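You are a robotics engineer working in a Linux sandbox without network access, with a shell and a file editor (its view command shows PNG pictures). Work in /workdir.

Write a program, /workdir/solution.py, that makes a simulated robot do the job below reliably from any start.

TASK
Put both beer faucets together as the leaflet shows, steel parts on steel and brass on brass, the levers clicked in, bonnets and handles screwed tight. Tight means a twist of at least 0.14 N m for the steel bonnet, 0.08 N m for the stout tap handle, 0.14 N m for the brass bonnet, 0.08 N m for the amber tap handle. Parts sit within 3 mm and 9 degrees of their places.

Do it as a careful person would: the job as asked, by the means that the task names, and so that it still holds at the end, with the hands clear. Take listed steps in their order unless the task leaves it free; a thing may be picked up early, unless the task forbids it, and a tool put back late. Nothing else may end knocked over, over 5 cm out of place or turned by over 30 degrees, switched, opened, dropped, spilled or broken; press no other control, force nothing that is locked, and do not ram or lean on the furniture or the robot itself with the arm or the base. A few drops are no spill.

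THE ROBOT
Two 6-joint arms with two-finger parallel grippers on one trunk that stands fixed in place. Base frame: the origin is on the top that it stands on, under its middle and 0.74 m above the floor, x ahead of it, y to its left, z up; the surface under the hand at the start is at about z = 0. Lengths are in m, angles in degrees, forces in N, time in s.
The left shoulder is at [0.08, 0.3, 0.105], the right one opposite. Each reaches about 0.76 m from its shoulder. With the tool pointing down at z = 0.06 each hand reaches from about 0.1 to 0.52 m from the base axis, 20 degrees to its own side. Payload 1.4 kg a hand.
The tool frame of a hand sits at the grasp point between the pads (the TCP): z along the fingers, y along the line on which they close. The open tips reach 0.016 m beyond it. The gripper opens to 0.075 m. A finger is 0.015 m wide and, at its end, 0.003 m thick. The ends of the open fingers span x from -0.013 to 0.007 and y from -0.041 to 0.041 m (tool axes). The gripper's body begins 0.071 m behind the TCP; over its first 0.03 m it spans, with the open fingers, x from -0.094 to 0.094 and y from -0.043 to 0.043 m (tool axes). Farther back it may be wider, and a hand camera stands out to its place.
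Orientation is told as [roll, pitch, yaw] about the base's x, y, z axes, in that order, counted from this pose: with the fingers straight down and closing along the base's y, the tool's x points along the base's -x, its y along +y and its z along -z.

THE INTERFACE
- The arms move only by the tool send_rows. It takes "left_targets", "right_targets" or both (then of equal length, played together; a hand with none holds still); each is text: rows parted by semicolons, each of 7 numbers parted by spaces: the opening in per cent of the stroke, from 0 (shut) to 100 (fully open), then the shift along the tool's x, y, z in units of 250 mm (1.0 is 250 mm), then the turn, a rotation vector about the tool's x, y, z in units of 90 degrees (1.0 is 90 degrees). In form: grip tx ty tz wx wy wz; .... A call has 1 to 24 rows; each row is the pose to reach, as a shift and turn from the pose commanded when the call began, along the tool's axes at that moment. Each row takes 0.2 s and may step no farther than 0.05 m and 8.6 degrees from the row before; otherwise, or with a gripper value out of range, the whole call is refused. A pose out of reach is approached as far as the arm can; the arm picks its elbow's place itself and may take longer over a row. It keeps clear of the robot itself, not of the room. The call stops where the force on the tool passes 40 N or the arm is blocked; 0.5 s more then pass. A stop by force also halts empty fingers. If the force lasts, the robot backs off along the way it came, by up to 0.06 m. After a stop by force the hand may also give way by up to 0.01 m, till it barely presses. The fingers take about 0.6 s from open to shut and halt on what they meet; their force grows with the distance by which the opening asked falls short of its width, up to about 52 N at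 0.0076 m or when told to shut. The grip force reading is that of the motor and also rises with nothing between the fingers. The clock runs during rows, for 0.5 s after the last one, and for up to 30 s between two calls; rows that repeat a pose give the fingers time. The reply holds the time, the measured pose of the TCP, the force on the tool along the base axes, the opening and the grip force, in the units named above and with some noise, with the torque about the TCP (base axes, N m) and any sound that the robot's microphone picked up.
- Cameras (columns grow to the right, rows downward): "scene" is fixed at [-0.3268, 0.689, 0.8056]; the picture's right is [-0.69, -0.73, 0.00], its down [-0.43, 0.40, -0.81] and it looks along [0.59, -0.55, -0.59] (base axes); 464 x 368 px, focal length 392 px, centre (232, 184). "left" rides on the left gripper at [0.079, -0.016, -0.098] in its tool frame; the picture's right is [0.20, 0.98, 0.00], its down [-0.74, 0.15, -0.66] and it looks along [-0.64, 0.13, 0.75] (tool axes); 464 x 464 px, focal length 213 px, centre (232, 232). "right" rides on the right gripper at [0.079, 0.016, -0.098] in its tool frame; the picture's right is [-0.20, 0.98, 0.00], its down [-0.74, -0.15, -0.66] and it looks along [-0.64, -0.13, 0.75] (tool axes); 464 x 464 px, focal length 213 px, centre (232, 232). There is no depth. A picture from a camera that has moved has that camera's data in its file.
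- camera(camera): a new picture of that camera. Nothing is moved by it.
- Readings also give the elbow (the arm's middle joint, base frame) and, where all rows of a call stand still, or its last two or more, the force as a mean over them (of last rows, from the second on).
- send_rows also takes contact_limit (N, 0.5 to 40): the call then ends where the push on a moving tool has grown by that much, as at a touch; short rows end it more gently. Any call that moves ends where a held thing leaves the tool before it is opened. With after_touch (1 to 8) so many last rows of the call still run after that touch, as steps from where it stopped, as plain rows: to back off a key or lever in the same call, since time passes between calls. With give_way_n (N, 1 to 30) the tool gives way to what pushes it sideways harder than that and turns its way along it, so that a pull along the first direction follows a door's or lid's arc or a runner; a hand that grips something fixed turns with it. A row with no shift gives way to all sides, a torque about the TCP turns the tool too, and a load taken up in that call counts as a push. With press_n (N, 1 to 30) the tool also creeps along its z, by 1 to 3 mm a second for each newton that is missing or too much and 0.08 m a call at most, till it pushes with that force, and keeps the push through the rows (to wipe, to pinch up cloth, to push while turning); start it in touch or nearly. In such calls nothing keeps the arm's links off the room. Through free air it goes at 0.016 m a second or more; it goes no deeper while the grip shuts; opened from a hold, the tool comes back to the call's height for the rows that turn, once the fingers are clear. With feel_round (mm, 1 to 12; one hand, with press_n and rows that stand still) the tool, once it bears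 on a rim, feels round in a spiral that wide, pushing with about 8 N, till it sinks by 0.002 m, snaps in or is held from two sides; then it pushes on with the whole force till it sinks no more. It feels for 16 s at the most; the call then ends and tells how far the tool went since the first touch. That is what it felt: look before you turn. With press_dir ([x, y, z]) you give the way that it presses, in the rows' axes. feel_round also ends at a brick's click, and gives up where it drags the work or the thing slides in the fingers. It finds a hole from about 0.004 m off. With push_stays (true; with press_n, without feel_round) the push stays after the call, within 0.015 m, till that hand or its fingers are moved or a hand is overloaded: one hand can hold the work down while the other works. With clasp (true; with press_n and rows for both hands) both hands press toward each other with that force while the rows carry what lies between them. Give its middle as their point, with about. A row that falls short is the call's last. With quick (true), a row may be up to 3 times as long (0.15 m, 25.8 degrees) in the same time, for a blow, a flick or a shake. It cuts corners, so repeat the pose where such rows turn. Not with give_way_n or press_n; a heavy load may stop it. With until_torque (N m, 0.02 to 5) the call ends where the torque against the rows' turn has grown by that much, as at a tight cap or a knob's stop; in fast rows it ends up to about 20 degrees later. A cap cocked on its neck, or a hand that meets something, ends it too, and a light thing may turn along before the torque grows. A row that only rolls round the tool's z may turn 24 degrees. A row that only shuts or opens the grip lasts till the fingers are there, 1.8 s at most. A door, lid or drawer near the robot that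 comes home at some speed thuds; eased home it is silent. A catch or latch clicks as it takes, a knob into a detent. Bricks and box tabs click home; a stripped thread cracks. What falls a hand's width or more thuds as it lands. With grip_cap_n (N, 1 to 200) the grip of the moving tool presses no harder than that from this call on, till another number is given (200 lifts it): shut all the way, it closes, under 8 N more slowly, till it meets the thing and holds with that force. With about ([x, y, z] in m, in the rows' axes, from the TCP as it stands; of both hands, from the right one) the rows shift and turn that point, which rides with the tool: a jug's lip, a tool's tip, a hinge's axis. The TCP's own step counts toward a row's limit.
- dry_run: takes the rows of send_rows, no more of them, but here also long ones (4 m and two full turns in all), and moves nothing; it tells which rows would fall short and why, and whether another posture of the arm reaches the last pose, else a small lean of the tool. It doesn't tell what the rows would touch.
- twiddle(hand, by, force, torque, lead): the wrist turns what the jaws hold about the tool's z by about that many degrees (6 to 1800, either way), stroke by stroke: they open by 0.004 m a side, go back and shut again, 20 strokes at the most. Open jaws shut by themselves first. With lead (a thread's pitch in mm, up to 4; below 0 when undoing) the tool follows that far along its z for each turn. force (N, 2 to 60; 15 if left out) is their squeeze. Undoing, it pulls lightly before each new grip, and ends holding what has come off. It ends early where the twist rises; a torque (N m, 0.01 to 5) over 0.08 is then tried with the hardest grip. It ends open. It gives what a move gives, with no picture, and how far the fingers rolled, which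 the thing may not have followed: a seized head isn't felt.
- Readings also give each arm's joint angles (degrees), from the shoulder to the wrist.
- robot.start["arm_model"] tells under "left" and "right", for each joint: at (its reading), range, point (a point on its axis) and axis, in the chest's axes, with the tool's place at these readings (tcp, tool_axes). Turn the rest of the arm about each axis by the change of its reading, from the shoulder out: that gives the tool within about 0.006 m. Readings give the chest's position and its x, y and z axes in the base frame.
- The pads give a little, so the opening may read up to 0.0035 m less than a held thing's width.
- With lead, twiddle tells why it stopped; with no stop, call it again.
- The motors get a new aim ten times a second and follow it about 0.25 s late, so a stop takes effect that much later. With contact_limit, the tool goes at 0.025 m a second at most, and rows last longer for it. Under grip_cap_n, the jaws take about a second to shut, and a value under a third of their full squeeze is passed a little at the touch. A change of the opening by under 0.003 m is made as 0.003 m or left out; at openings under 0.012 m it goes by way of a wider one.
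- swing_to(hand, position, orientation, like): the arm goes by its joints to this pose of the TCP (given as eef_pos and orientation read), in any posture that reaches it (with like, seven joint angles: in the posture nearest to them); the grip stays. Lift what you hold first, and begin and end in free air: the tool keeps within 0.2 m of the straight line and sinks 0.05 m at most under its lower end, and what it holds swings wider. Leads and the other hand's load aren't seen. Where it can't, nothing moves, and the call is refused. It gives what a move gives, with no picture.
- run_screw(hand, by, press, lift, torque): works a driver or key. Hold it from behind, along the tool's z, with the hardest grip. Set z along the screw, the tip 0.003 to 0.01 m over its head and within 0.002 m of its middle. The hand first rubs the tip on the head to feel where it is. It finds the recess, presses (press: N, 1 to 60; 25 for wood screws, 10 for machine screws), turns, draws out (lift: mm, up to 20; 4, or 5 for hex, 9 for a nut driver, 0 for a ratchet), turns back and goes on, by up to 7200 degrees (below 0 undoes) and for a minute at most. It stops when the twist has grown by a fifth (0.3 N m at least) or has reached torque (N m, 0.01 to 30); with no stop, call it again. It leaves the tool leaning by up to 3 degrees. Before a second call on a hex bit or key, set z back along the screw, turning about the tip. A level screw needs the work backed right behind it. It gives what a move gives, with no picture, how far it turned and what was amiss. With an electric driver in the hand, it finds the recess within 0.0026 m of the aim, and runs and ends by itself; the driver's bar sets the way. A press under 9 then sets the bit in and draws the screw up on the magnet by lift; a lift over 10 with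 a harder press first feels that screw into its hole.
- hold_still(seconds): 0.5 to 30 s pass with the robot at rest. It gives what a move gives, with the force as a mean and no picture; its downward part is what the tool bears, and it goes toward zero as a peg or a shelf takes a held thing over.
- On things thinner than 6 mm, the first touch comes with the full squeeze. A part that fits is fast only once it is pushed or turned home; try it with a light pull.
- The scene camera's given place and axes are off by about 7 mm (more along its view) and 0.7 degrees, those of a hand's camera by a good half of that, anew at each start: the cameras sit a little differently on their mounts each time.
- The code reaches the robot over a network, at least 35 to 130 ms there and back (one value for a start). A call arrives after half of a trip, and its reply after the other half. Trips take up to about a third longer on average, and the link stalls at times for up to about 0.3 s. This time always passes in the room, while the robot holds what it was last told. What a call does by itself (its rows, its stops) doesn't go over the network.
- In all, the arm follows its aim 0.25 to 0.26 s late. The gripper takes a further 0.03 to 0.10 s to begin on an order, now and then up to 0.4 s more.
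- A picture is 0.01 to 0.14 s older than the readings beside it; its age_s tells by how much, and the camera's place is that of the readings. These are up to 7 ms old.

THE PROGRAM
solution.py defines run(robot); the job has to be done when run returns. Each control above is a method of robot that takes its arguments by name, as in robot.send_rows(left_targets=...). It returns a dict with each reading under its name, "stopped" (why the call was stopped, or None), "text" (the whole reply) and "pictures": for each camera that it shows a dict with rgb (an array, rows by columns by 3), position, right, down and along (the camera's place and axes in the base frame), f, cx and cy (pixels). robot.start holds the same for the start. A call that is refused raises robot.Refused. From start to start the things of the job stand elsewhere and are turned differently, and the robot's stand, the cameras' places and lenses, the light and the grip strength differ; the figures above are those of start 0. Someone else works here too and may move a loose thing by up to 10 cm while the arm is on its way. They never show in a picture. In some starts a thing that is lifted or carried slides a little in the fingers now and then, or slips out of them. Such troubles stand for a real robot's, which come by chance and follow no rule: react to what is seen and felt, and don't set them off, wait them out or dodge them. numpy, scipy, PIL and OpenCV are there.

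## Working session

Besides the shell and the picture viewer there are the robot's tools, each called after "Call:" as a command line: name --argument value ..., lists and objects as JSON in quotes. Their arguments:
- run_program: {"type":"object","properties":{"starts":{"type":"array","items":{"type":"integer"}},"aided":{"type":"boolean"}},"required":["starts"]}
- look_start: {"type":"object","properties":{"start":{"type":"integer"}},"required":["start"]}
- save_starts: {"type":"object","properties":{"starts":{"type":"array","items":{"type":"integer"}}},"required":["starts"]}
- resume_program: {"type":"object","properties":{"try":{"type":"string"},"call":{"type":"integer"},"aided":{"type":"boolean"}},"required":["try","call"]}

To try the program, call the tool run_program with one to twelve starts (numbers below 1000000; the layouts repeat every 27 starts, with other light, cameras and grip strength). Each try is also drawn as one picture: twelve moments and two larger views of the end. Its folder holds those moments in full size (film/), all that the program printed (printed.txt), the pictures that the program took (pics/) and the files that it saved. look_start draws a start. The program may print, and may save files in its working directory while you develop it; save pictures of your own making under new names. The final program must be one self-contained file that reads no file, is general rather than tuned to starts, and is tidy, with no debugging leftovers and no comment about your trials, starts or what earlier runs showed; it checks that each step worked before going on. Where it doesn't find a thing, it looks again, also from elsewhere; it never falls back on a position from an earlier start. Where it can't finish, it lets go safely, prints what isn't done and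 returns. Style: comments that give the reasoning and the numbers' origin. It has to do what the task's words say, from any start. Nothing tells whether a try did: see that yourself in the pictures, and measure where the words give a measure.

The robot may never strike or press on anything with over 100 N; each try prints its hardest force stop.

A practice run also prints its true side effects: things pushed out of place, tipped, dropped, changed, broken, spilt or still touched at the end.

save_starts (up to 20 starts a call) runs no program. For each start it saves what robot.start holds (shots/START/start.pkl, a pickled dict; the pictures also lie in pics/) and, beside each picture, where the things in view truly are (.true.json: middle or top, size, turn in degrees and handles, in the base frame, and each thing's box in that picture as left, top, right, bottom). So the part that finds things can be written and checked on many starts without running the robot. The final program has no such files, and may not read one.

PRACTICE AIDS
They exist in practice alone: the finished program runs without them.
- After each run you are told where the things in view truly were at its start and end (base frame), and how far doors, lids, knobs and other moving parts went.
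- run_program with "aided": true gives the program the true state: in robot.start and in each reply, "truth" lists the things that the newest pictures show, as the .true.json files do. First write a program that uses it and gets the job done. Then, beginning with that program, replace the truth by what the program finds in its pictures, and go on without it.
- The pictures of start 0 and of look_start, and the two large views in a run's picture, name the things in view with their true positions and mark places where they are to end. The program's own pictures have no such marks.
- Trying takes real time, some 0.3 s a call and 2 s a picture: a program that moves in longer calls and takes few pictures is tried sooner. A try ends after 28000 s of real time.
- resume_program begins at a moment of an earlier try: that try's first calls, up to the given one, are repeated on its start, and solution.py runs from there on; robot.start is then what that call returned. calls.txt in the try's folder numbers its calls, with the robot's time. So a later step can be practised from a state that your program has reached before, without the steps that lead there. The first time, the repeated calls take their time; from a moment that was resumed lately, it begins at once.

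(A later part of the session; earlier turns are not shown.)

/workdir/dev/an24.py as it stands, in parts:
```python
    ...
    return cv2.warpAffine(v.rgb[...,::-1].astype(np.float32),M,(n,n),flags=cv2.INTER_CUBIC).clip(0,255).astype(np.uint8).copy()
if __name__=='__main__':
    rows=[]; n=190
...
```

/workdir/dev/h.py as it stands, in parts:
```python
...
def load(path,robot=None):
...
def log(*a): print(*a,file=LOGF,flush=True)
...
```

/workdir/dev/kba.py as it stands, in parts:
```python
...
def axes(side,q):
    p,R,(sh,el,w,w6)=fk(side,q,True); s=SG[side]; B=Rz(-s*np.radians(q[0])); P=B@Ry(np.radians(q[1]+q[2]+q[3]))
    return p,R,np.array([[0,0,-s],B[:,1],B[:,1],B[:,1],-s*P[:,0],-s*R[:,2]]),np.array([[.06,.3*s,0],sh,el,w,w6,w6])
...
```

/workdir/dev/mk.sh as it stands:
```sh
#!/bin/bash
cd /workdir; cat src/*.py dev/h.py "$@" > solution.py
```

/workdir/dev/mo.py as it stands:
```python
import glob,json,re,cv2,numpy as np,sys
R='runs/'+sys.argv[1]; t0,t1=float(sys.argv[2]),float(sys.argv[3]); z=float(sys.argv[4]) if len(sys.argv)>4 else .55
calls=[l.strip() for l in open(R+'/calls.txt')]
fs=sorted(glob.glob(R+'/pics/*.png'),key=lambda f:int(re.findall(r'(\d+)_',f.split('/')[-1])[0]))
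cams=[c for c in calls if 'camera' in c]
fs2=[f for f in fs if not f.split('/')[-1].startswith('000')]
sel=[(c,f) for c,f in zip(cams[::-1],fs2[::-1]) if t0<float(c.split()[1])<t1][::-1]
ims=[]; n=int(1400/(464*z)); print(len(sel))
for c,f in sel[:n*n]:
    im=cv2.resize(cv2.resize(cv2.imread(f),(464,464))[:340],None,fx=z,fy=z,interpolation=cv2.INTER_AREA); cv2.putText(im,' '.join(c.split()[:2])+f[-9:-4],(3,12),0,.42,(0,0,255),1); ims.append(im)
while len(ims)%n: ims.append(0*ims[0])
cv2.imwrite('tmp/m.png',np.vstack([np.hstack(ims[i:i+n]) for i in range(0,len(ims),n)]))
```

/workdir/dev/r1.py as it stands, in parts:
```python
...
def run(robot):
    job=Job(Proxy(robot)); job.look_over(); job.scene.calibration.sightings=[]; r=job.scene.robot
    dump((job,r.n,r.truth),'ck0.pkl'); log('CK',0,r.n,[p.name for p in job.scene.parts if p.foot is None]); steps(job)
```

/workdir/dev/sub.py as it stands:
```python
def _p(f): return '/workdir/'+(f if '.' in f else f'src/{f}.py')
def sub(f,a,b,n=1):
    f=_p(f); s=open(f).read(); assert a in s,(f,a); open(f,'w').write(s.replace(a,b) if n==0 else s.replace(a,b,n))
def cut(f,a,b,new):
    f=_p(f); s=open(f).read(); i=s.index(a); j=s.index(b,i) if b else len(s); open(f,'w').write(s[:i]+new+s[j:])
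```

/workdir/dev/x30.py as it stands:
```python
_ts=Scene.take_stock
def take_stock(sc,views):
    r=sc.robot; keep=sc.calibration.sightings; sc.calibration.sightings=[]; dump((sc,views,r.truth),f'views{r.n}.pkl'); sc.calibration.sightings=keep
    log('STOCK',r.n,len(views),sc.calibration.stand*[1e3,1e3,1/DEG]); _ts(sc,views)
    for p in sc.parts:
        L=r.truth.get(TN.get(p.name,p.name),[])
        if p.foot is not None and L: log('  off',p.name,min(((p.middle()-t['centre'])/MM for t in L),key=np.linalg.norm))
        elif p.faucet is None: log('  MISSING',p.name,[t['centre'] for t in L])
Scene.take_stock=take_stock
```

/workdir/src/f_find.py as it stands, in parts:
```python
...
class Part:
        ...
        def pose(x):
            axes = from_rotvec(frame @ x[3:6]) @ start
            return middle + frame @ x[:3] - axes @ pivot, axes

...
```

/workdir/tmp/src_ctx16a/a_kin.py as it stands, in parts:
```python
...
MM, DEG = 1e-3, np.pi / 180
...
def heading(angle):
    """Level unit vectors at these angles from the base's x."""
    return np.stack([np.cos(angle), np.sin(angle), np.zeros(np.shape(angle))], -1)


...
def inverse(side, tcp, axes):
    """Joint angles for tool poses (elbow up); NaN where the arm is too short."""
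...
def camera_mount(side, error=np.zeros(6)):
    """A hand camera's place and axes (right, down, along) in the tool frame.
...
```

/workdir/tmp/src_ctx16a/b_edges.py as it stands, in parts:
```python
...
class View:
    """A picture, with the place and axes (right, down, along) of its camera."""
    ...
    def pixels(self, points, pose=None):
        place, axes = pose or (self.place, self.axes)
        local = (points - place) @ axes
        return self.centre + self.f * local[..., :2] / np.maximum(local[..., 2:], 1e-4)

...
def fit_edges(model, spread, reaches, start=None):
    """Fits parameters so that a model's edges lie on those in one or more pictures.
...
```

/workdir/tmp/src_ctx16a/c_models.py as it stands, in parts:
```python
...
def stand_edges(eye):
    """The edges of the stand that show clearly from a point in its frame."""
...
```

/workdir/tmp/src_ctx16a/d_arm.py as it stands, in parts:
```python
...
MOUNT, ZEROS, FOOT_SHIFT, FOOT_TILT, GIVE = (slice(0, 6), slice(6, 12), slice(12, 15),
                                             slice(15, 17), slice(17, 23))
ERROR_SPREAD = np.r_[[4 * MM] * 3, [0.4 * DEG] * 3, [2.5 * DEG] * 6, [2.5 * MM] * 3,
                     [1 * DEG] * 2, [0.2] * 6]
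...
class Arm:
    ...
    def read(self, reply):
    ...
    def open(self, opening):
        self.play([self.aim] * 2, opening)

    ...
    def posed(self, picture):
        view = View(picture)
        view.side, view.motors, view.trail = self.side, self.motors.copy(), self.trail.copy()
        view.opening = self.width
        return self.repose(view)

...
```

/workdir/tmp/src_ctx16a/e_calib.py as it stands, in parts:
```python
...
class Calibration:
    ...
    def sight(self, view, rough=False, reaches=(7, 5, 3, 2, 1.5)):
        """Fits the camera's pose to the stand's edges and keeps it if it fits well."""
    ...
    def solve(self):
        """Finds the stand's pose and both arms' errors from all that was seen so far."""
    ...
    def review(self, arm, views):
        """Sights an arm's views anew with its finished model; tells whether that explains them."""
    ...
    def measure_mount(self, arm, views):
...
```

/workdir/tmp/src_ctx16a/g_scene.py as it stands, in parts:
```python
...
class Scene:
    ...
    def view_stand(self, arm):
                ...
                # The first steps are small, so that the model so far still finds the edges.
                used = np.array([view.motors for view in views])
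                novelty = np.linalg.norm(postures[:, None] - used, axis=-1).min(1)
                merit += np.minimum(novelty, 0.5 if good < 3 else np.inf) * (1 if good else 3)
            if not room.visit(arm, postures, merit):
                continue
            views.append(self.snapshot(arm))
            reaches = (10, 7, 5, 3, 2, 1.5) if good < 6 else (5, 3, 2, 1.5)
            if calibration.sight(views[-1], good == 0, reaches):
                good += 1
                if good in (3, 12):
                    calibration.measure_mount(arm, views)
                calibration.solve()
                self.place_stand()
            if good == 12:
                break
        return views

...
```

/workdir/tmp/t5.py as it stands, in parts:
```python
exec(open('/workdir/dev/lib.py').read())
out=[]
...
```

```bash
cd /workdir; cut -c1-150 runs/091_start85/log.txt | tail -90 | awk '{printf "%s | ", $0; if (NR%3==0) print ""}' | sed 's/sight //g; s/False/F/g'; echo; cat src/e_calib.py
```

```text
True [0.3  0.01 0.07] 1.00 123 | True [0.3  0.02 0.  ] 0.93 167 | F [0.3  0.   0.01] 0.94 150 | 
F [ 0.29  0.   -0.  ] 0.91 165 | F [ 0.29 -0.   -0.01] 0.97 185 | F [ 0.29 -0.   -0.01] 0.97 146 | 
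F [ 0.29 -0.   -0.01] 0.96 186 | F [ 0.29 -0.   -0.01] 0.91 185 | F [ 0.29 -0.   -0.01] 0.96 169 | 
F [ 0.29 -0.   -0.01] 0.93 200 | F [ 0.29 -0.   -0.01] 0.99 200 | F [ 0.29 -0.   -0.01] 0.93 201 | 
F [ 0.29 -0.   -0.01] 0.92 197 | F [ 0.29 -0.   -0.01] 0.93 167 | F [ 0.29 -0.   -0.01] 0.94 150 | 
F [ 0.29 -0.   -0.01] 0.91 165 | F [ 0.29 -0.   -0.01] 0.97 185 | F [ 0.29 -0.   -0.01] 0.98 146 | 
F [ 0.29 -0.   -0.01] 0.96 186 | F [ 0.29 -0.   -0.01] 0.91 185 | F [ 0.29 -0.   -0.01] 0.96 169 | 
F [ 0.29 -0.   -0.01] 0.93 200 | F [ 0.29 -0.   -0.01] 0.99 200 | F [ 0.29 -0.   -0.01] 0.93 201 | 
F [ 0.29 -0.   -0.01] 0.92 197 | review left 12 [0.32 0.74 1.05 0.21 0.42 1.22 0.7  2.41 1.29 0.35 0.12 0.82] | True [ 0.28  0.01 -0.14] 0.88 176 | 
F [ 0.27 -0.01 -0.07] 0.75 137 | F [ 0.28 -0.01 -0.04] 0.72 127 | F [ 0.29 -0.01 -0.02] 0.49 107 | 
F [ 0.29 -0.01 -0.02] 0.97 209 | F [ 0.28 -0.01 -0.04] 0.98 150 | F [ 0.28 -0.01 -0.04] 0.67 158 | 
F [ 0.28 -0.01 -0.03] 0.80 158 | F [ 0.29 -0.01 -0.02] 0.76 140 | F [ 0.29 -0.01 -0.03] 0.66 122 | 
F [ 0.29 -0.01 -0.03] 0.83 130 | F [ 0.29 -0.01 -0.03] 0.73 118 | F [ 0.29 -0.01 -0.03] 0.70 122 | 
F [ 0.29 -0.01 -0.03] 0.87 174 | F [ 0.29 -0.01 -0.03] 0.74 137 | F [ 0.29 -0.01 -0.03] 0.72 127 | 
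F [ 0.29 -0.01 -0.03] 0.95 182 | F [ 0.29 -0.01 -0.03] 0.98 210 | F [ 0.29 -0.01 -0.03] 0.81 114 | 
F [ 0.29 -0.01 -0.03] 0.66 157 | F [ 0.29 -0.01 -0.03] 0.80 157 | F [ 0.29 -0.01 -0.03] 0.77 141 | 
F [ 0.29 -0.01 -0.03] 0.84 151 | F [ 0.29 -0.01 -0.03] 0.83 131 | F [ 0.29 -0.01 -0.03] 0.76 121 | 
F [ 0.29 -0.01 -0.03] 0.70 123 | review right 13 [0.69 1.78 5.8  4.09 5.55 1.36 4.2  3.78 0.86 4.9  8.33 2.61 1.12] | 


# ======================================================================================
# Self-calibration. The readings are off by degrees, the fits allow half a millimetre. So
# each hand camera measures its own mount on the fingers, and its arm's errors on the stand.
# ======================================================================================

STAND_SPREAD = np.array([0.1, 0.1, 20 * DEG])  # x, y, yaw; of a first sighting, with room to spare


def stand_frame(stand):
    return np.array([stand[0], stand[1], 0.0]), turn(2, stand[2])


def nudged(pose, twist, pivot):
    """A pose turned about the pivot by twist[3:] and shifted by twist[:3]."""
    turned = from_rotvec(twist[3:])
    return pivot + turned @ (pose[0] - pivot) + twist[:3], turned @ pose[1]


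def twist_between(a, b, pivot):
    turned = b[1] @ a[1].T
    return np.r_[b[0] - pivot - turned @ (a[0] - pivot), to_rotvec(turned)]


def fit_mount(side, views, start=None):
    """The camera's mount error, from the open fingers' outlines in these pictures."""
    edges = finger_edges(STROKE)
    views = [copy.copy(view) for view in views]
    for view in views:
        view.blocked = np.zeros_like(view.blocked)
    if start is None:
        steps = np.arange(-13, 13.1, 1.3) * MM
        shifts = np.stack(np.meshgrid(steps, steps, steps), -1).reshape(-1, 1, 3)
        merit = 0
        for view in views:
            normals = edges.in_picture(view, camera_mount(side))[1]
            pixels = view.pixels(edges.points - shifts, camera_mount(side))
            grey = view.rgb.mean(-1)
            step = sample(grey, pixels + 2 * normals) - sample(grey, pixels - 2 * normals)
            merit = merit + np.clip(step, -25, 25).sum(1)
        start = np.r_[shifts[merit.argmax(), 0], 0, 0, 0]

    def model(x):
        return [(view, camera_mount(side, x), edges,
                 lambda y, view=view: view.pixels(edges.points, camera_mount(side, y)))
                for view in views]

    return fit_edges(model, ERROR_SPREAD[MOUNT], [3, 2, 1.5], start)


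def find_labels(view):
    """The stand's poses that put its two white labels on bright patches framed by dark.

    They come best first, each with the camera's axes that it takes: the readings may be off by
    8 degrees, which would stretch a far stand by half.
    """
    inner = np.array([(x, y, 0) for x in (-7, 7) for y in (-24, -8, 8, 24)]) * MM
    outer = np.array([(x, y, 0) for x in (-19, 19) for y in (-24, -8, 8, 24)]
                     + [(0, -43, 0), (0, 43, 0)]) * MM
    grey = blurred(view.rgb.mean(-1), 1)
    patches = np.argwhere(blurred(grey, 3) > blurred(grey, 12) + 15)[:, ::-1]
    patches = patches[view.shows(patches) & (patches.sum(1) % 2 == 0)]
    found = []
    for tilt in np.arange(-9, 9.1, 3) * DEG:
        tilted = view.showing(grey)
        tilted.axes = from_rotvec(tilt * unit(np.cross(view.axes[:, 2], UP))) @ view.axes
        labels = tilted.on_level(patches, LABEL_MIDDLE[2])
        labels = labels[level_distance(labels, view.place) < 0.6]
        for yaw in np.arange(-72, 73, 4) * DEG:
            places = labels - turn(2, yaw) @ LABEL_MIDDLE
            merits = np.full(len(places), np.inf)
            for side in (1, -1):
                bright, dark = (sample(grey, tilted.pixels(
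                    places[:, None] + (points + LABEL_MIDDLE * [1, side, 1]) @ turn(2, yaw).T))
                    for points in (inner, outer))
                merits = np.minimum(merits, bright.mean(1) - bright.std(1)
                                    - dark.mean(1) - dark.std(1))
                places, merits = places[merits > 0], merits[merits > 0]
            found += [(merits[k], np.r_[places[k, :2], yaw], tilted.axes)
                      for k in np.argsort(-merits)[:1]]
    return [guess[1:] for guess in sorted(found, key=lambda guess: -guess[0])]


class Calibration:
    PIVOT = np.array([0.0, 0.0, 0.1])

    def __init__(self, arms):
        self.arms = arms
        self.stand = None
        self.sightings = []
        self.mounts = {}

    def in_stand(self, pose, stand):
        place, axes = stand_frame(stand)
        return (pose[0] - place) @ axes, axes.T @ pose[1]

    def joint_twists(self, view, errors):
        """How the camera moves in the stand's frame with each joint, as 6 columns."""
        poses = [self.in_stand(true_camera(view.side, view.motors + step, errors), self.stand)
                 for step in 1e-5 * np.eye(7, 6, -1)]
        return np.stack([twist_between(poses[0], pose, self.PIVOT) for pose in poses[1:]], 1) / 1e-5

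    def sight(self, view, rough=False, reaches=(7, 5, 3, 2, 1.5)):
        """Fits the camera's pose to the stand's edges and keeps it if it fits well."""
        spread = [8 * MM] * 3 + [3 * DEG] * 3 if rough else [4 * MM] * 3 + [1 * DEG] * 3
        for stand, axes in find_labels(view)[:6] if rough else [(self.stand, view.axes)]:
            guess = self.in_stand((view.place, axes), stand)

            def model(x):
                pose = nudged(guess, x, self.PIVOT)
                edges = stand_edges(pose[0])
                return [(view, pose, edges,
                         lambda y: view.pixels(edges.points, nudged(guess, y, self.PIVOT)))]

            fit = fit_edges(model, spread, (14, 10, 10) + reaches if rough else reaches)
            log("sight", rough, stand, f"{fit.share:.2f}", fit.count)
            if fit.share > 0.6 and fit.count > 60:
                if not self.sightings:
                    self.stand = stand
                self.sightings.append((view, nudged(guess, fit.x, self.PIVOT), fit.information))
                return True
        return False

    def solve(self):
        """Finds the stand's pose and both arms' errors from all that was seen so far."""
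        sides = (1, -1)
        weights = []
        for view, _, information in self.sightings:
            noise = self.joint_twists(view, self.arms[view.side].errors) * JOINT_NOISE
            variance = np.linalg.inv(information + np.eye(6)) + noise @ noise.T
            weights.append(np.linalg.cholesky(np.linalg.inv(variance)).T)
        spread = np.r_[STAND_SPREAD, ERROR_SPREAD, ERROR_SPREAD]
        prior = np.r_[self.stand, np.zeros(2 * len(ERROR_SPREAD))]

        def misfits(scaled):
            x = prior + scaled * spread
            errors = dict(zip(sides, x[3:].reshape(2, -1)))
            out = [scaled]
            for side in sides:
                mine = [k for k, seen in enumerate(self.sightings) if seen[0].side == side]
                if side in self.mounts:
                    mount, weight = self.mounts[side]
                    out.append(weight @ (errors[side][MOUNT] - mount))
                if mine:
                    views = [self.sightings[k][0] for k in mine]
                    cameras = true_camera(side, np.array([view.motors for view in views]),
                                          errors[side], np.array([view.trail for view in views]))
                    for k, camera in zip(mine, zip(*cameras)):
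                        out.append(weights[k] @ twist_between(
                            self.sightings[k][1], self.in_stand(camera, x[:3]), self.PIVOT))
            return np.concatenate(out)

        now = np.r_[self.stand, self.arms[1].errors, self.arms[-1].errors]
        # Plain squares get there in a few steps; the soft loss then discounts a bad sighting.
        found = least_squares(misfits, (now - prior) / spread, max_nfev=6)
        found = least_squares(misfits, found.x, loss="soft_l1", f_scale=2, max_nfev=12)
        x = prior + found.x * spread
        self.stand = x[:3]
        for side, errors in zip(sides, x[3:].reshape(2, -1)):
            self.arms[side].errors = errors

    def forget(self, arm):
        self.sightings = [seen for seen in self.sightings if seen[0].side != arm.side]

    def review(self, arm, views):
        """Sights an arm's views anew with its finished model; tells whether that explains them."""
        self.forget(arm)
        for view in views:
            self.sight(arm.repose(view), reaches=(5, 3, 2, 1.5))
        self.solve()
        misses = []
        for view, pose, _ in self.sightings:
            if view.side == arm.side:
                camera = true_camera(arm.side, view.motors, arm.errors, view.trail)
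                twist = twist_between(pose, self.in_stand(camera, self.stand), self.PIVOT)
                misses.append(np.linalg.norm(twist[:3]))
        log("review", arm.name, len(views), np.array(misses) / MM)
        # Gear play and the pictures' grain leave about 0.6 mm at the faucets.
        return len(misses) > 6 and np.median(misses) < 1.8 * MM

    def measure_mount(self, arm, views):
        known = self.mounts.get(arm.side)
        fit = fit_mount(arm.side, views, known and known[0])
        if fit.share < 0.5:
            return False
        # All pictures show the same outline, so more of them don't beat the model's own error.
        variance = np.linalg.inv(fit.information + np.diag(ERROR_SPREAD[MOUNT]**-2))
        variance += np.diag([0.1 * MM] * 3 + [0] * 3)**2
        self.mounts[arm.side] = fit.x, np.linalg.cholesky(np.linalg.inv(variance)).T
        if known is None:
            arm.errors[MOUNT] = fit.x
        return True
```

```bash
cd /workdir && grep -B12 -A8 MISHAP runs/091_start86/log.txt | cut -c1-170; for s in 83 86 111; do grep -E "^twists|^straight" runs/091_start$s/log.txt | cut -c1-30 | tr '\n' ';'; echo; done
```

```text
left 155 width 25.6  [ 0.16  0.9  -1.74]
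left 50 width 24.5  [-1.14  0.6  -1.66]
left 0 width 25.9  [-1.57 -1.26 -2.41]
   rel None
twists [0.15] idle 0.01 right lean 38 [82.5 37.5] 
   rel None
twists [0.15 0.18] idle 0.04 right lean 38 [82.5 37.5] 
   rel None
CK 12 1312
spurned [ 61.04 -42.   126.19  37.56  90.13  -0.55]
spurned [ 60.69 -32.9  115.53  49.11  89.57  -0.57]
spurned [ 61.47 -50.66 136.8   25.62  90.77  -0.66]
MISHAP 1344 no way past the robot itself | travel < park < approach < regrip 
straight 0.7 [1.   0.04 0.35] [ 0.13  0.01 57.3 ] [0.77 0.75]
straight 0.5 [0.29 0.77 3.15] [-0.26  0.03 57.3 ] [0.78 0.77]
END 1420 2373.2 MB 665
twists [0.29] idle 0.08 left l;twists [0.29 0.26] idle 0.10 l;twists [0.35] idle 0.03 left l;twists [0.35 0.34] idle 0.05 l;twists [0.17] idle 0.09 right ;twists [0.17 0.2 ] idle 0.08 r;twists [0.16] idle 0.12 right ;twists [0.16 0.16] idle 0.13 r;straight 0.7 [-0.66  0.14  0.6;straight 0.4 [ 0.16 -0.48  2.0;
twists [0.31] idle 0.03 right ;twists [0.31 0.33] idle 0.02 r;twists [0.23] idle 0.03 right ;twists [0.23 0.24] idle 0.01 r;twists [0.12] idle 0.09 left l;twists [0.12 0.11] idle 0.06 l;twists [0.15] idle 0.01 right ;twists [0.15 0.18] idle 0.04 r;straight 0.7 [1.   0.04 0.35] ;straight 0.5 [0.29 0.77 3.15] ;
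twists [0.34] idle 0.08 right ;twists [0.34 0.34] idle 0.06 r;twists [0.33] idle 0.05 right ;twists [0.33 0.32] idle 0.05 r;twists [0.15] idle 0.05 right ;twists [0.15 0.17] idle 0.05 r;twists [0.17] idle 0.06 right ;twists [0.17 0.17] idle 0.05 r;straight 0.1 [-0.14 -0.05  0.6;straight 0.6 [ 0.14 -0.    0.9;
```

```bash
cd /workdir && python3 dev/mo.py 091_start85 68 140 .75; ls runs/091_start85 | head
```

```text
12
calls.txt
film
film.png
log.txt
pics
printed.txt
solution.py
```

View /workdir/tmp/m.png

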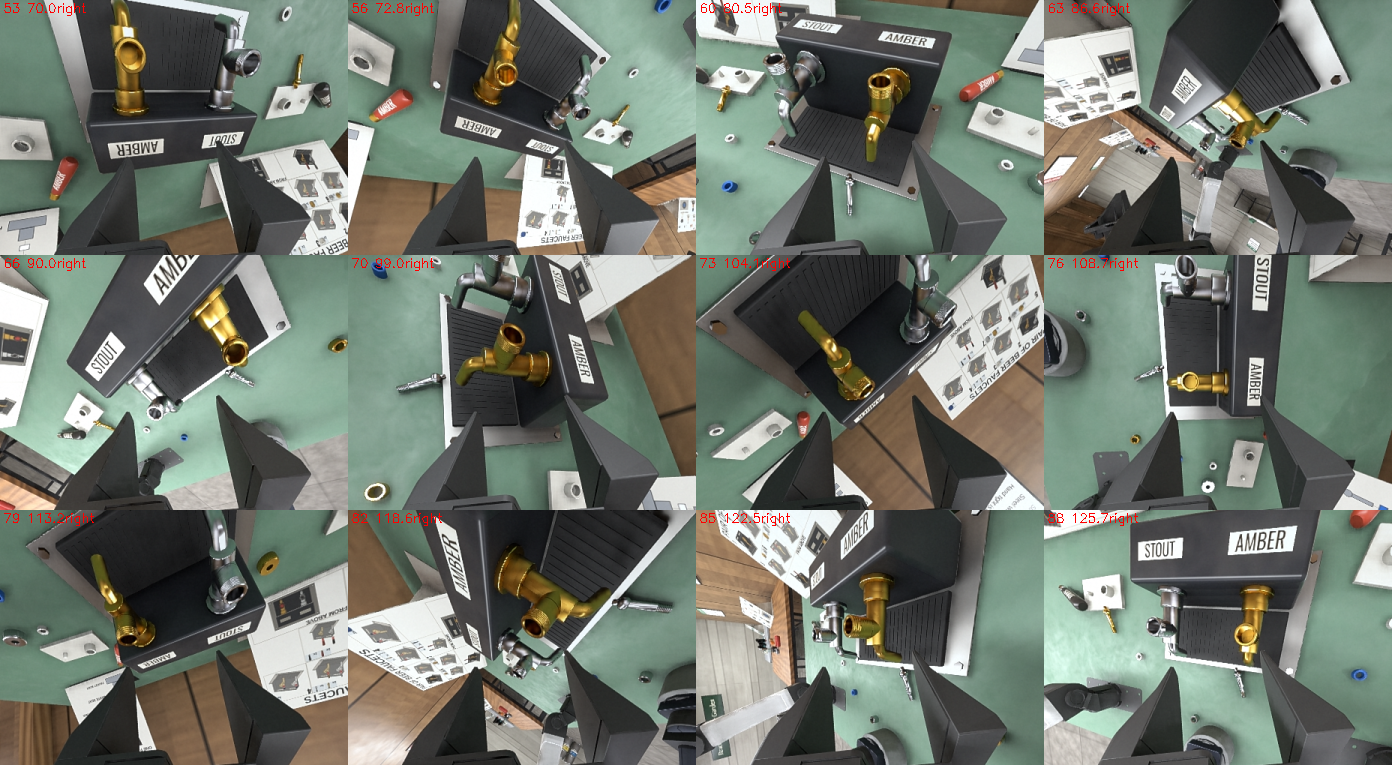

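```bash
cd /workdir && cat dev/lib.py; sed -n 1,193p src/b_edges.py | grep -n "def \|class " ; grep -n "def fit_edges" -A62 src/b_edges.py; grep -n "def camera_mount" -A14 src/*.py
```

```text
import glob,sys
sys.path.insert(0,'/workdir/dev')
for _f in sorted(glob.glob('/workdir/src/*.py'))+['/workdir/dev/h.py']: exec(compile(open(_f).read(),_f,'exec'))
import plot
if 'Job' not in globals():
    class Job: pass
def use(f): exec(compile(open('/workdir/dev/'+f).read().split('\nif __name__')[0].split('\n',1)[1],f,'exec'),globals())
def ld(k,name='sur'):
    job,n,truth=load(f'/workdir/ck/{name}_{k}.pkl'); job.truth=truth
    for v in getattr(job,'views',[]): v.rgb=v.rgb.astype(np.float32)
    return job
import json
def viewof(job,path,width=0.075):
    sc=job.scene; d=json.load(open(path[:-4]+'.json')); d['rgb']=cv2.imread(path)[...,::-1]; v=View(d); side=1 if 'left' in os.path.basename(path) else -1
    p,a=camera_mount(side); ax=v.axes@a.T; v.motors=inverse(side,v.place-ax@p,ax); v.side=side; v.trail=np.zeros(6); v.opening=width
    v.postures={s:(v.motors if s==side else o.motors,width) for s,o in sc.arms.items()}
    return sc.prepare(v)
def panel(v,part,name,half=30,z=6):
    c=v.pixels(part.middle()); M=np.array([[z,0,z*(half-c[0])],[0,z,z*(half-c[1])]]); out=[]
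    for im in (v.rgb[...,::-1],np.dstack([255*part.share(v.paints)*(1-0.5*v.blocked)]*3)):
        im=cv2.warpAffine(im.astype(np.float32),M,(2*half*z,)*2,flags=cv2.INTER_CUBIC).clip(0,255).astype(np.uint8).copy(); axes=axes_about(part.axis); e=part.outline(v,part.foot,axes).moved(part.foot,axes)
        for a in v.pixels(e.points)@M[:,:2].T+M[:,2]: cv2.circle(im,tuple((a*16).astype(int)),14,(0,0,255),-1,cv2.LINE_AA,4)
        out.append(im)
    return np.vstack(out)
def pic(run,call):
    """path of the picture taken at this call number of calls.txt"""
    C=[int(l.split()[0]) for l in open(f'{run}/calls.txt') if 'camera' in l]
    P=[p for p in sorted(glob.glob(f'{run}/pics/*.png'),key=lambda p:int(os.path.basename(p).split('_')[0])) if not os.path.basename(p).startswith('000')]
    return P[len(P)-len(C)+C.index(call)]
7:class View:
10:    def __init__(self, picture):
20:    def showing(self, image):
26:    def pixels(self, points, pose=None):
31:    def rays(self, pixels):
35:    def on_level(self, pixels, z):
39:    def silhouette(self, bodies):
52:    def shows(self, pixels, border=3):
60:def blurred(image, width):
64:def disc(radius):
68:def sample(image, pixels):
82:def find_edges(image, pixels, normals, reach, polarity):
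108:class Edges:
111:    def __init__(self, points, tangents, outward, polarity=0):
117:    def __getitem__(self, keep):
122:    def join(parts):
127:    def line(a, b, outward, polarity=0, spacing=4 * MM):
133:    def moved(self, place, axes):
137:    def in_picture(self, view, pose=None):
146:class Fit:
149:    def __init__(self, x, information, share, count):
157:def fit_edges(model, spread, reaches, start=None):
157:def fit_edges(model, spread, reaches, start=None):
158-    """Fits parameters so that a model's edges lie on those in one or more pictures.
159-
160-    model(x) gives a list of (view, camera pose or None, Edges, function of x that gives the
161-    pixels of those same edge points). Parameters have zero mean and the given spread.
162-    """
163-    spread = np.asarray(spread, float)
164-    x = np.zeros(len(spread)) if start is None else np.array(start, float)
165-    information, share, count = np.zeros((len(x), len(x))), 0.0, 0
166-    for reach in reaches:
167-        slopes, gaps, heights = [], [], []
168-        for view, pose, edges, pixels_at in model(x):
169-            pixels, normals = edges.in_picture(view, pose)
170-            seen = view.shows(pixels)
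171-            if seen.sum() < 3:
172-                continue
173-            pixels, normals = pixels[seen], normals[seen]
174-            gap, height = find_edges(view.rgb, pixels, normals, reach, edges.polarity[seen])
175-            height *= view.shows(pixels + gap[:, None] * normals)
176-            slopes.append(np.stack([((pixels_at(x + 1e-6 * e)[seen] - pixels) * normals).sum(1)
177-                                    for e in np.eye(len(x))], 1) / 1e-6)
178-            gaps.append(gap)
179-            heights.append(height)
180-        if not gaps:
181-            break
182-        slope, gap, height = np.concatenate(slopes), np.concatenate(gaps), np.concatenate(heights)
183-        trust = np.clip(height / EDGE_FLOOR - 0.5, 0, 1) / EDGE_NOISE**2
184-        step = np.zeros(len(x))
185-        for scale in np.geomspace(reach, max(0.7, reach / 5), 5):
186-            weight = trust / (1 + ((gap - slope @ step) / scale)**2)**2
187-            information = slope.T @ (slope * weight[:, None])
188-            step = np.linalg.solve(information + np.diag(spread**-2),
189-                                   slope.T @ (weight * gap) - x * spread**-2)
190-        x = x + step
191-        good = (abs(gap - slope @ step) < 0.8) & (height > EDGE_FLOOR)
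192-        share, count = good.mean(), good.sum()
193-    return Fit(x, information, share, count)
src/a_kin.py:156:def camera_mount(side, error=np.zeros(6)):
src/a_kin.py-157-    """A hand camera's place and axes (right, down, along) in the tool frame.
src/a_kin.py-158-
src/a_kin.py-159-    `error` is its shift and turn from the nominal mount that the interface states.
src/a_kin.py-160-    """
src/a_kin.py-161-    along = unit(np.array([-0.643, 0.1332 * side, 0.7541]))
src/a_kin.py-162-    right = unit(np.array([along[1], -along[0], 0.0]))
src/a_kin.py-163-    axes = np.stack([right, np.cross(along, right), along], 1)
src/a_kin.py-164-    return np.array([0.0786, -0.0163 * side, -0.098]) + error[:3], from_rotvec(error[3:]) @ axes
```

```bash
cd /workdir && cat > dev/an32.py <<'E'
# offline replay of the calibration from a run's pictures
exec(open('/workdir/dev/lib.py').read())
class FakeArm(Arm):
    def __init__(s,side): s.side=side; s.name='left' if side>0 else 'right'; s.errors=np.zeros(len(ERROR_SPREAD)); s.trail=np.zeros(6); s.width=0.075
    def view(s,path):
        d=json.load(open(path[:-4]+'.json')); d['rgb']=cv2.imread(path)[...,::-1]; v=View(d); p,a=camera_mount(s.side); ax=v.axes@a.T
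        s.motors=inverse(s.side,v.place-ax@p,ax); return s.posed(d)
def draw(v,pose,col=(0,0,255)):
    im=v.rgb[...,::-1].astype(np.uint8).copy()
    for a in v.pixels(stand_edges(pose[0]).points,pose): cv2.circle(im,tuple((a*16).astype(int)),12,col,-1,cv2.LINE_AA,4)
    return im
def replay(run,show=False):
    P=sorted(glob.glob(f'runs/{run}/pics/*.png'),key=lambda p:int(os.path.basename(p).split('_')[0])); arms={s:FakeArm(s) for s in(1,-1)}; cal=Calibration(arms); ims=[]
    for a in arms.values(): print('mount',cal.measure_mount(a,[a.view(f'runs/{run}/pics/000_{a.name}.png')]),a.errors[:6]*([1e3]*3+[1/DEG]*3))
    P=[p for p in P if not os.path.basename(p).startswith('000') and 'scene' not in p]
    while P:
        p=P.pop(0); a=arms[1 if 'left' in p else -1]
        if cal.sight(a.view(p),rough=True): cal.solve(); break
    for a in arms.values():
        views,good=[],0
        while P and a.name in P[0] and good<12:
            views.append(a.view(P.pop(0))); reaches=(10,7,5,3,2,1.5) if good<6 else (5,3,2,1.5)
            if cal.sight(views[-1],good==0,reaches):
                good+=1
                if a.side<0: ims.append(draw(views[-1],cal.sightings[-1][1]))
                if good in(3,12): cal.measure_mount(a,views)
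                cal.solve(); print('   ',a.errors[:6]*([1e3]*3+[1/DEG]*3),a.errors[ZEROS]/DEG,a.errors[FOOT_SHIFT]/MM)
        ok=cal.review(a,views); print('REVIEW',a.name,ok)
    if show: cv2.imwrite('tmp/m.png',np.vstack([np.hstack(ims[k:k+3]) for k in(0,3)]))
    return cal
if __name__=='__main__': replay(sys.argv[1],True)
E
python3 dev/an32.py 091_start85 | awk '/REVIEW left/{f=1} f||/mount/' | head -36 | cut -c1-150
```

```text
mount True [ 2.63  2.7  -4.9  -0.48  0.04  0.16]
mount True [-1.94  0.55 -4.19 -0.29 -0.15  0.07]
REVIEW left True
sight True [ 0.28  0.01 -0.14] 0.82 176
    [-1.99  0.57 -4.21 -0.27 -0.12  0.07] [-0.3  -0.57 -0.66  2.84  1.72 -3.76] [ 0.31 -0.99  0.75]
sight False [ 0.27 -0.01 -0.07] 0.75 137
    [-2.13  0.59 -4.32 -0.26 -0.02  0.08] [-0.47  0.54 -4.26  3.89  0.75 -5.76] [ 0.18 -1.11  0.49]
sight False [ 0.28 -0.01 -0.04] 0.72 127
    [-1.68  0.09 -3.93 -0.31 -0.3  -0.12] [-0.98  1.82 -6.99  5.81  0.8  -7.55] [ 0.14  2.79 -1.43]
sight False [ 0.29 -0.01 -0.02] 0.49 107
sight False [ 0.29 -0.01 -0.02] 0.98 210
    [-4.6   0.77 -5.84 -0.14  1.64  0.08] [-1.65 -1.73  0.43  0.69  0.37 -6.9 ] [0.31 1.96 5.23]
sight False [ 0.28 -0.01 -0.04] 0.98 150
    [-4.86  0.75 -6.06 -0.14  1.82  0.1 ] [-1.8  -0.84  1.66 -0.8   0.03 -7.25] [0.33 1.84 9.62]
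sight False [ 0.28 -0.01 -0.04] 0.67 158
    [-4.68  1.19 -6.08 -0.02  1.73  0.24] [-1.86 -0.73  2.54 -1.77 -0.19 -7.56] [ 0.29  0.62 15.21]
sight False [ 0.28 -0.01 -0.04] 0.80 157
    [-3.7   0.68 -6.06 -0.15  1.22  0.05] [-1.81 -0.31  0.89 -0.53  0.39 -8.26] [ 0.23  2.9  12.64]
sight False [ 0.29 -0.01 -0.02] 0.76 140
    [-3.06  0.72 -5.76 -0.13  0.84  0.08] [-1.78 -0.15  0.85 -0.28  0.42 -8.2 ] [ 0.24  3.27 13.78]
sight False [ 0.29 -0.01 -0.03] 0.66 122
    [-2.81  0.98 -6.03 -0.08  0.74  0.16] [-1.81 -0.1   0.94 -0.26  0.47 -8.17] [ 0.25  3.5  13.38]
sight False [ 0.29 -0.01 -0.03] 0.78 126
    [-2.74  0.7  -6.46 -0.16  0.73  0.05] [-1.83 -0.03  0.78 -0.2   0.45 -8.08] [ 0.25  3.61 12.85]
sight False [ 0.29 -0.01 -0.03] 0.45 75
sight False [ 0.29 -0.01 -0.03] 0.98 177
    [-2.89  0.76 -6.46 -0.13  0.82  0.1 ] [-2.04  0.34  0.83 -0.17  0.3  -8.32] [ 0.27  3.8  12.88]
sight False [ 0.29 -0.01 -0.03] 0.87 174
sight False [ 0.29 -0.01 -0.03] 0.74 137
sight False [ 0.29 -0.01 -0.03] 0.72 127
sight False [ 0.29 -0.01 -0.03] 0.95 182
sight False [ 0.29 -0.01 -0.03] 0.98 210
sight False [ 0.29 -0.01 -0.03] 0.81 114
sight False [ 0.29 -0.01 -0.03] 0.67 157
sight False [ 0.29 -0.01 -0.03] 0.80 157
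sight False [ 0.29 -0.01 -0.03] 0.76 140
```

View /workdir/tmp/m.png

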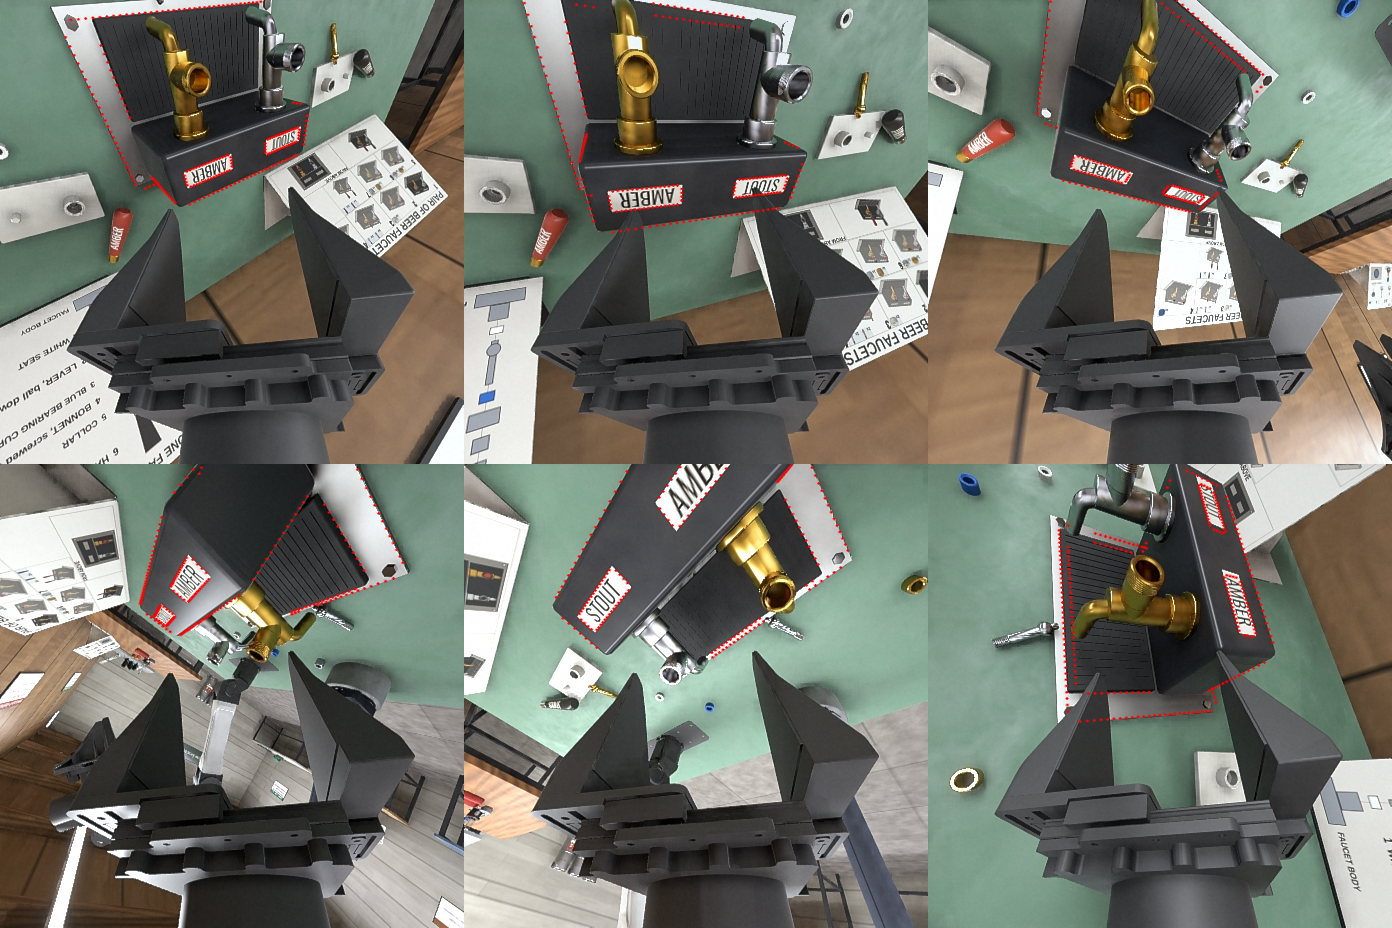

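```bash
cd /workdir && cp src/e_calib.py tmp/e_calib_old.py && cat > tmp/e.py <<'E'
exec(open('dev/sub.py').read())
sub('e_calib','''            log("sight", rough, stand, f"{fit.share:.2f}", fit.count)
''','''            # The labels hold a fit fast, but about them the plate's edge may slip onto the tray's.
            if 0.4 < fit.share < 0.9:
                tilts = np.c_[np.zeros((8, 3)), 3.5 * DEG * heading(np.arange(0, 360, 45) * DEG)]
                fit = max([fit] + [fit_edges(model, spread, (6, 4, 3, 2, 1.5), fit.x + tilt)
                                   for tilt in tilts], key=lambda fit: fit.count)
            log("sight", rough, stand, f"{fit.share:.2f}", fit.count)
''')
E
python3 tmp/e.py; time python3 dev/an32.py 091_start85 | awk '/REVIEW left/{f=1} f||/mount/' | grep -v "^  " | awk '{printf "%s | ", $0; if (NR%3==0) print ""}' | sed 's/sight //g; s/False/F/g'; cat runs/0[789]*/log.txt | awk '/^sight False/{a[n++]=$(NF-1)} /^review/{k=$3; for(i=n-k;i<n;i++) print a[i]; n=0}' | sort -n | awk '{v[NR]=$1} END{print NR; for(p=0;p<=10;p++) printf "%s ", v[int(1+p*0.02*NR)]; print v[int(NR/2)]}'
```

```text
mount True [ 2.63  2.7  -4.9  -0.48  0.04  0.16] | mount True [-1.94  0.55 -4.19 -0.29 -0.15  0.07] | REVIEW left True | 
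True [ 0.28  0.01 -0.14] 0.82 176 | F [ 0.27 -0.01 -0.07] 0.99 169 | F [ 0.27 -0.01 -0.08] 0.98 166 | 
F [ 0.27 -0.01 -0.07] 0.64 132 | F [ 0.28 -0.01 -0.04] 0.97 209 | F [ 0.28 -0.01 -0.03] 0.97 149 | 
F [ 0.28 -0.01 -0.04] 0.33 76 | F [ 0.28 -0.01 -0.04] 0.91 178 | F [ 0.28 -0.02 -0.05] 0.99 177 | 
F [ 0.28 -0.01 -0.05] 0.98 162 | F [ 0.28 -0.01 -0.04] 0.98 142 | F [ 0.28 -0.01 -0.04] 0.98 159 | 
F [ 0.28 -0.01 -0.04] 0.98 177 | F [ 0.28 -0.01 -0.04] 0.97 168 | F [ 0.28 -0.01 -0.04] 0.99 169 | 
F [ 0.28 -0.01 -0.04] 0.98 165 | F [ 0.28 -0.01 -0.04] 0.95 183 | F [ 0.28 -0.01 -0.04] 0.98 210 | 
F [ 0.28 -0.01 -0.04] 0.97 149 | F [ 0.28 -0.01 -0.04] 0.96 221 | F [ 0.28 -0.01 -0.04] 0.92 179 | 
F [ 0.28 -0.01 -0.04] 0.99 176 | F [ 0.28 -0.01 -0.04] 0.99 163 | F [ 0.28 -0.01 -0.04] 0.98 141 | 
F [ 0.28 -0.01 -0.04] 0.98 159 | F [ 0.28 -0.01 -0.04] 0.98 177 | review right 13 [0.62 0.49 0.78 1.45 0.69 0.14 1.   0.81 1.27 0.59 1.02 0.96 1.47] | 
REVIEW right True | 1068
           0.67
real	0m27.861s
user	0m43.237s
sys	0m0.229s
```

```bash
cd /workdir && python3 - <<'E'
import glob,numpy as np
R=[];F=[];T=[]
for f in sorted(glob.glob('runs/0[789]*/log.txt')):
    if '091_start85' in f: continue
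    a=[]
    for l in open(f):
        if l.startswith('sight False'): a.append(float(l.split()[-2]))
        if l.startswith('sight True'): T.append(float(l.split()[-2]))
        if l.startswith('review'):
            k=int(l.split()[2]); R+=a[-k:]; F+=a[:-k]
            if min(a)<.8: print(f,l.split()[1],[x for x in a[:-k] if x<.8],[x for x in a[-k:] if x<.8])
            a=[]
for X in (R,F,T): print(len(X),np.percentile(X,[0,.5,1,2,5,10,25,50]))
print(sorted(T)[:60])
E
```

```text
Traceback (most recent call last):
  File "<stdin>", line 11, in <module>
ValueError: min() iterable argument is empty
```

```bash
cd /workdir && python3 - <<'E'
import glob,numpy as np
R=[];F=[];T=[]
for f in sorted(glob.glob('runs/0[789]*/log.txt')):
    if '091_start85' in f: continue
    a=[]
    for l in open(f):
        if l.startswith('sight False'): a.append(float(l.split()[-2]))
        if l.startswith('sight True'): T.append(float(l.split()[-2]))
        if l.startswith('review') and a:
            k=int(l.split()[2]); R+=a[-k:]; F+=a[:-k]
            if min(a)<.8: print(f,l.split()[1],[x for x in a[:-k] if x<.8],[x for x in a[-k:] if x<.8])
            a=[]
for X in (R,F,T): print(len(X),np.percentile(X,[0,.5,1,2,5,10,25,50]))
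print(sorted(T)[:60])
E
```

```text
runs/082_start23/log.txt right [0.75, 0.76, 0.76, 0.25] [0.75, 0.76, 0.24]
runs/082_start3/log.txt right [0.79] [0.79]
runs/085_start25/log.txt right [0.38, 0.63, 0.35, 0.26, 0.56, 0.53, 0.48, 0.52, 0.74] []
runs/088_start75/log.txt right [0.67] [0.67]
runs/088_start80/log.txt right [0.76] [0.75]
512 [0.24   0.75   0.7911 0.8122 0.85   0.89   0.92   0.95  ]
470 [0.25    0.36035 0.5076  0.6966  0.82    0.88    0.92    0.95   ]
88 [0.12    0.12435 0.1287  0.1448  0.17    0.177   0.26    0.93   ]
[0.12, 0.13, 0.15, 0.16, 0.17, 0.17, 0.17, 0.17, 0.17, 0.18, 0.19, 0.19, 0.2, 0.2, 0.21, 0.21, 0.22, 0.22, 0.22, 0.22, 0.25, 0.26, 0.26, 0.26, 0.33, 0.82, 0.83, 0.88, 0.89, 0.89, 0.9, 0.9, 0.9, 0.91, 0.92, 0.92, 0.92, 0.92, 0.92, 0.93, 0.93, 0.93, 0.93, 0.93, 0.93, 0.94, 0.94, 0.94, 0.94, 0.94, 0.94, 0.94, 0.95, 0.95, 0.95, 0.95, 0.95, 0.95, 0.95, 0.95]
```

```bash
cd /workdir && cat > tmp/e.py <<'E'
exec(open('dev/sub.py').read())
sub('e_calib','''            if fit.share > 0.6 and fit.count > 60:
''','''            if fit.share > 0.75 and fit.count > 60:  # a true fit leaves under a fifth unexplained
''')
sub('g_scene','''            if calibration.sight(views[-1], good == 0, reaches):
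''','''            # Where the model so far doesn't lead to the edges, the labels have to.
            if (good and calibration.sight(views[-1], reaches=reaches)
                    or calibration.sight(views[-1], rough=True)):
''')
E
python3 tmp/e.py; sed -i 's/if cal.sight(views\[-1\],good==0,reaches):/if good and cal.sight(views[-1],False,reaches) or cal.sight(views[-1],True):/' dev/an32.py
f(){ python3 dev/an32.py $1 | grep -v "^  " | awk '/^sight/{printf "%s%s ", ($2=="True"?"R":""), $(NF-1); next} /^review/{print; next} /REVIEW/{print}' ; }
(f 091_start85 > tmp/o1; f 082_start23 > tmp/o3) & f 085_start25 > tmp/o2; wait; cat tmp/o1 tmp/o2 tmp/o3
```

```text
R1.00 R0.93 0.94 0.91 0.97 0.97 0.96 0.92 0.96 0.93 0.99 0.93 0.92 0.93 0.94 0.91 0.97 0.98 0.96 0.91 0.96 0.93 0.99 0.93 0.92 review left 12 [0.62 1.44 0.35 0.58 0.75 1.64 1.   2.01 1.13 0.54 0.33 1.53]
REVIEW left True
R0.82 0.99 0.98 0.65 R0.95 0.97 0.97 0.96 0.92 0.99 0.99 0.97 0.98 0.97 0.99 0.98 0.95 0.98 0.98 0.96 0.92 0.99 0.99 0.97 0.98 review right 12 [0.64 0.44 0.67 1.15 0.77 0.31 1.01 0.69 1.32 0.47 1.23 0.79]
REVIEW right True
R0.95 R0.95 0.99 0.98 0.99 1.00 0.97 0.99 0.96 0.99 0.99 0.92 0.98 0.95 0.99 0.98 0.99 1.00 0.97 0.99 0.96 0.99 0.99 0.92 0.98 review left 12 [0.93 1.15 1.02 1.22 0.71 0.45 2.2  0.8  0.65 0.97 1.42 0.61]
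REVIEW left True
R0.97 0.98 0.99 0.98 0.99 0.88 0.97 0.92 0.95 0.90 0.87 0.94 0.97 0.98 0.99 0.98 0.99 0.88 0.97 0.92 0.95 0.90 0.87 0.94 review right 12 [0.4  0.41 0.43 0.35 0.73 1.03 1.5  0.88 2.33 0.41 0.48 1.25]
REVIEW right True
R0.90 R0.96 0.94 0.97 0.99 0.95 0.99 0.94 0.94 0.98 1.00 0.96 0.95 0.95 0.94 0.97 0.99 0.95 0.99 0.94 0.94 0.98 1.00 0.96 0.95 review left 12 [1.93 0.59 0.76 0.86 1.46 1.04 0.68 0.63 0.71 0.41 0.96 0.99]
REVIEW left True
R0.33 R0.89 0.81 0.82 0.76 0.94 0.92 0.20 R0.98 0.99 0.98 0.86 0.91 0.97 0.89 0.81 0.82 0.76 0.94 0.92 0.14 0.99 0.98 0.85 0.91 0.97 review right 12 [0.96 0.74 1.99 1.42 1.65 1.97 5.84 0.91 1.79 1.44 2.25]
REVIEW right True
```

```bash
cd /workdir && sed -i 's/job=Job(Proxy(robot)); job.look_over(); job.scene/job=Job(Proxy(robot)); job.insist(job.look_over); job.scene/' dev/r1.py && dev/mk.sh dev/r1.py dev/x30.py
```

```text
(no output)
```

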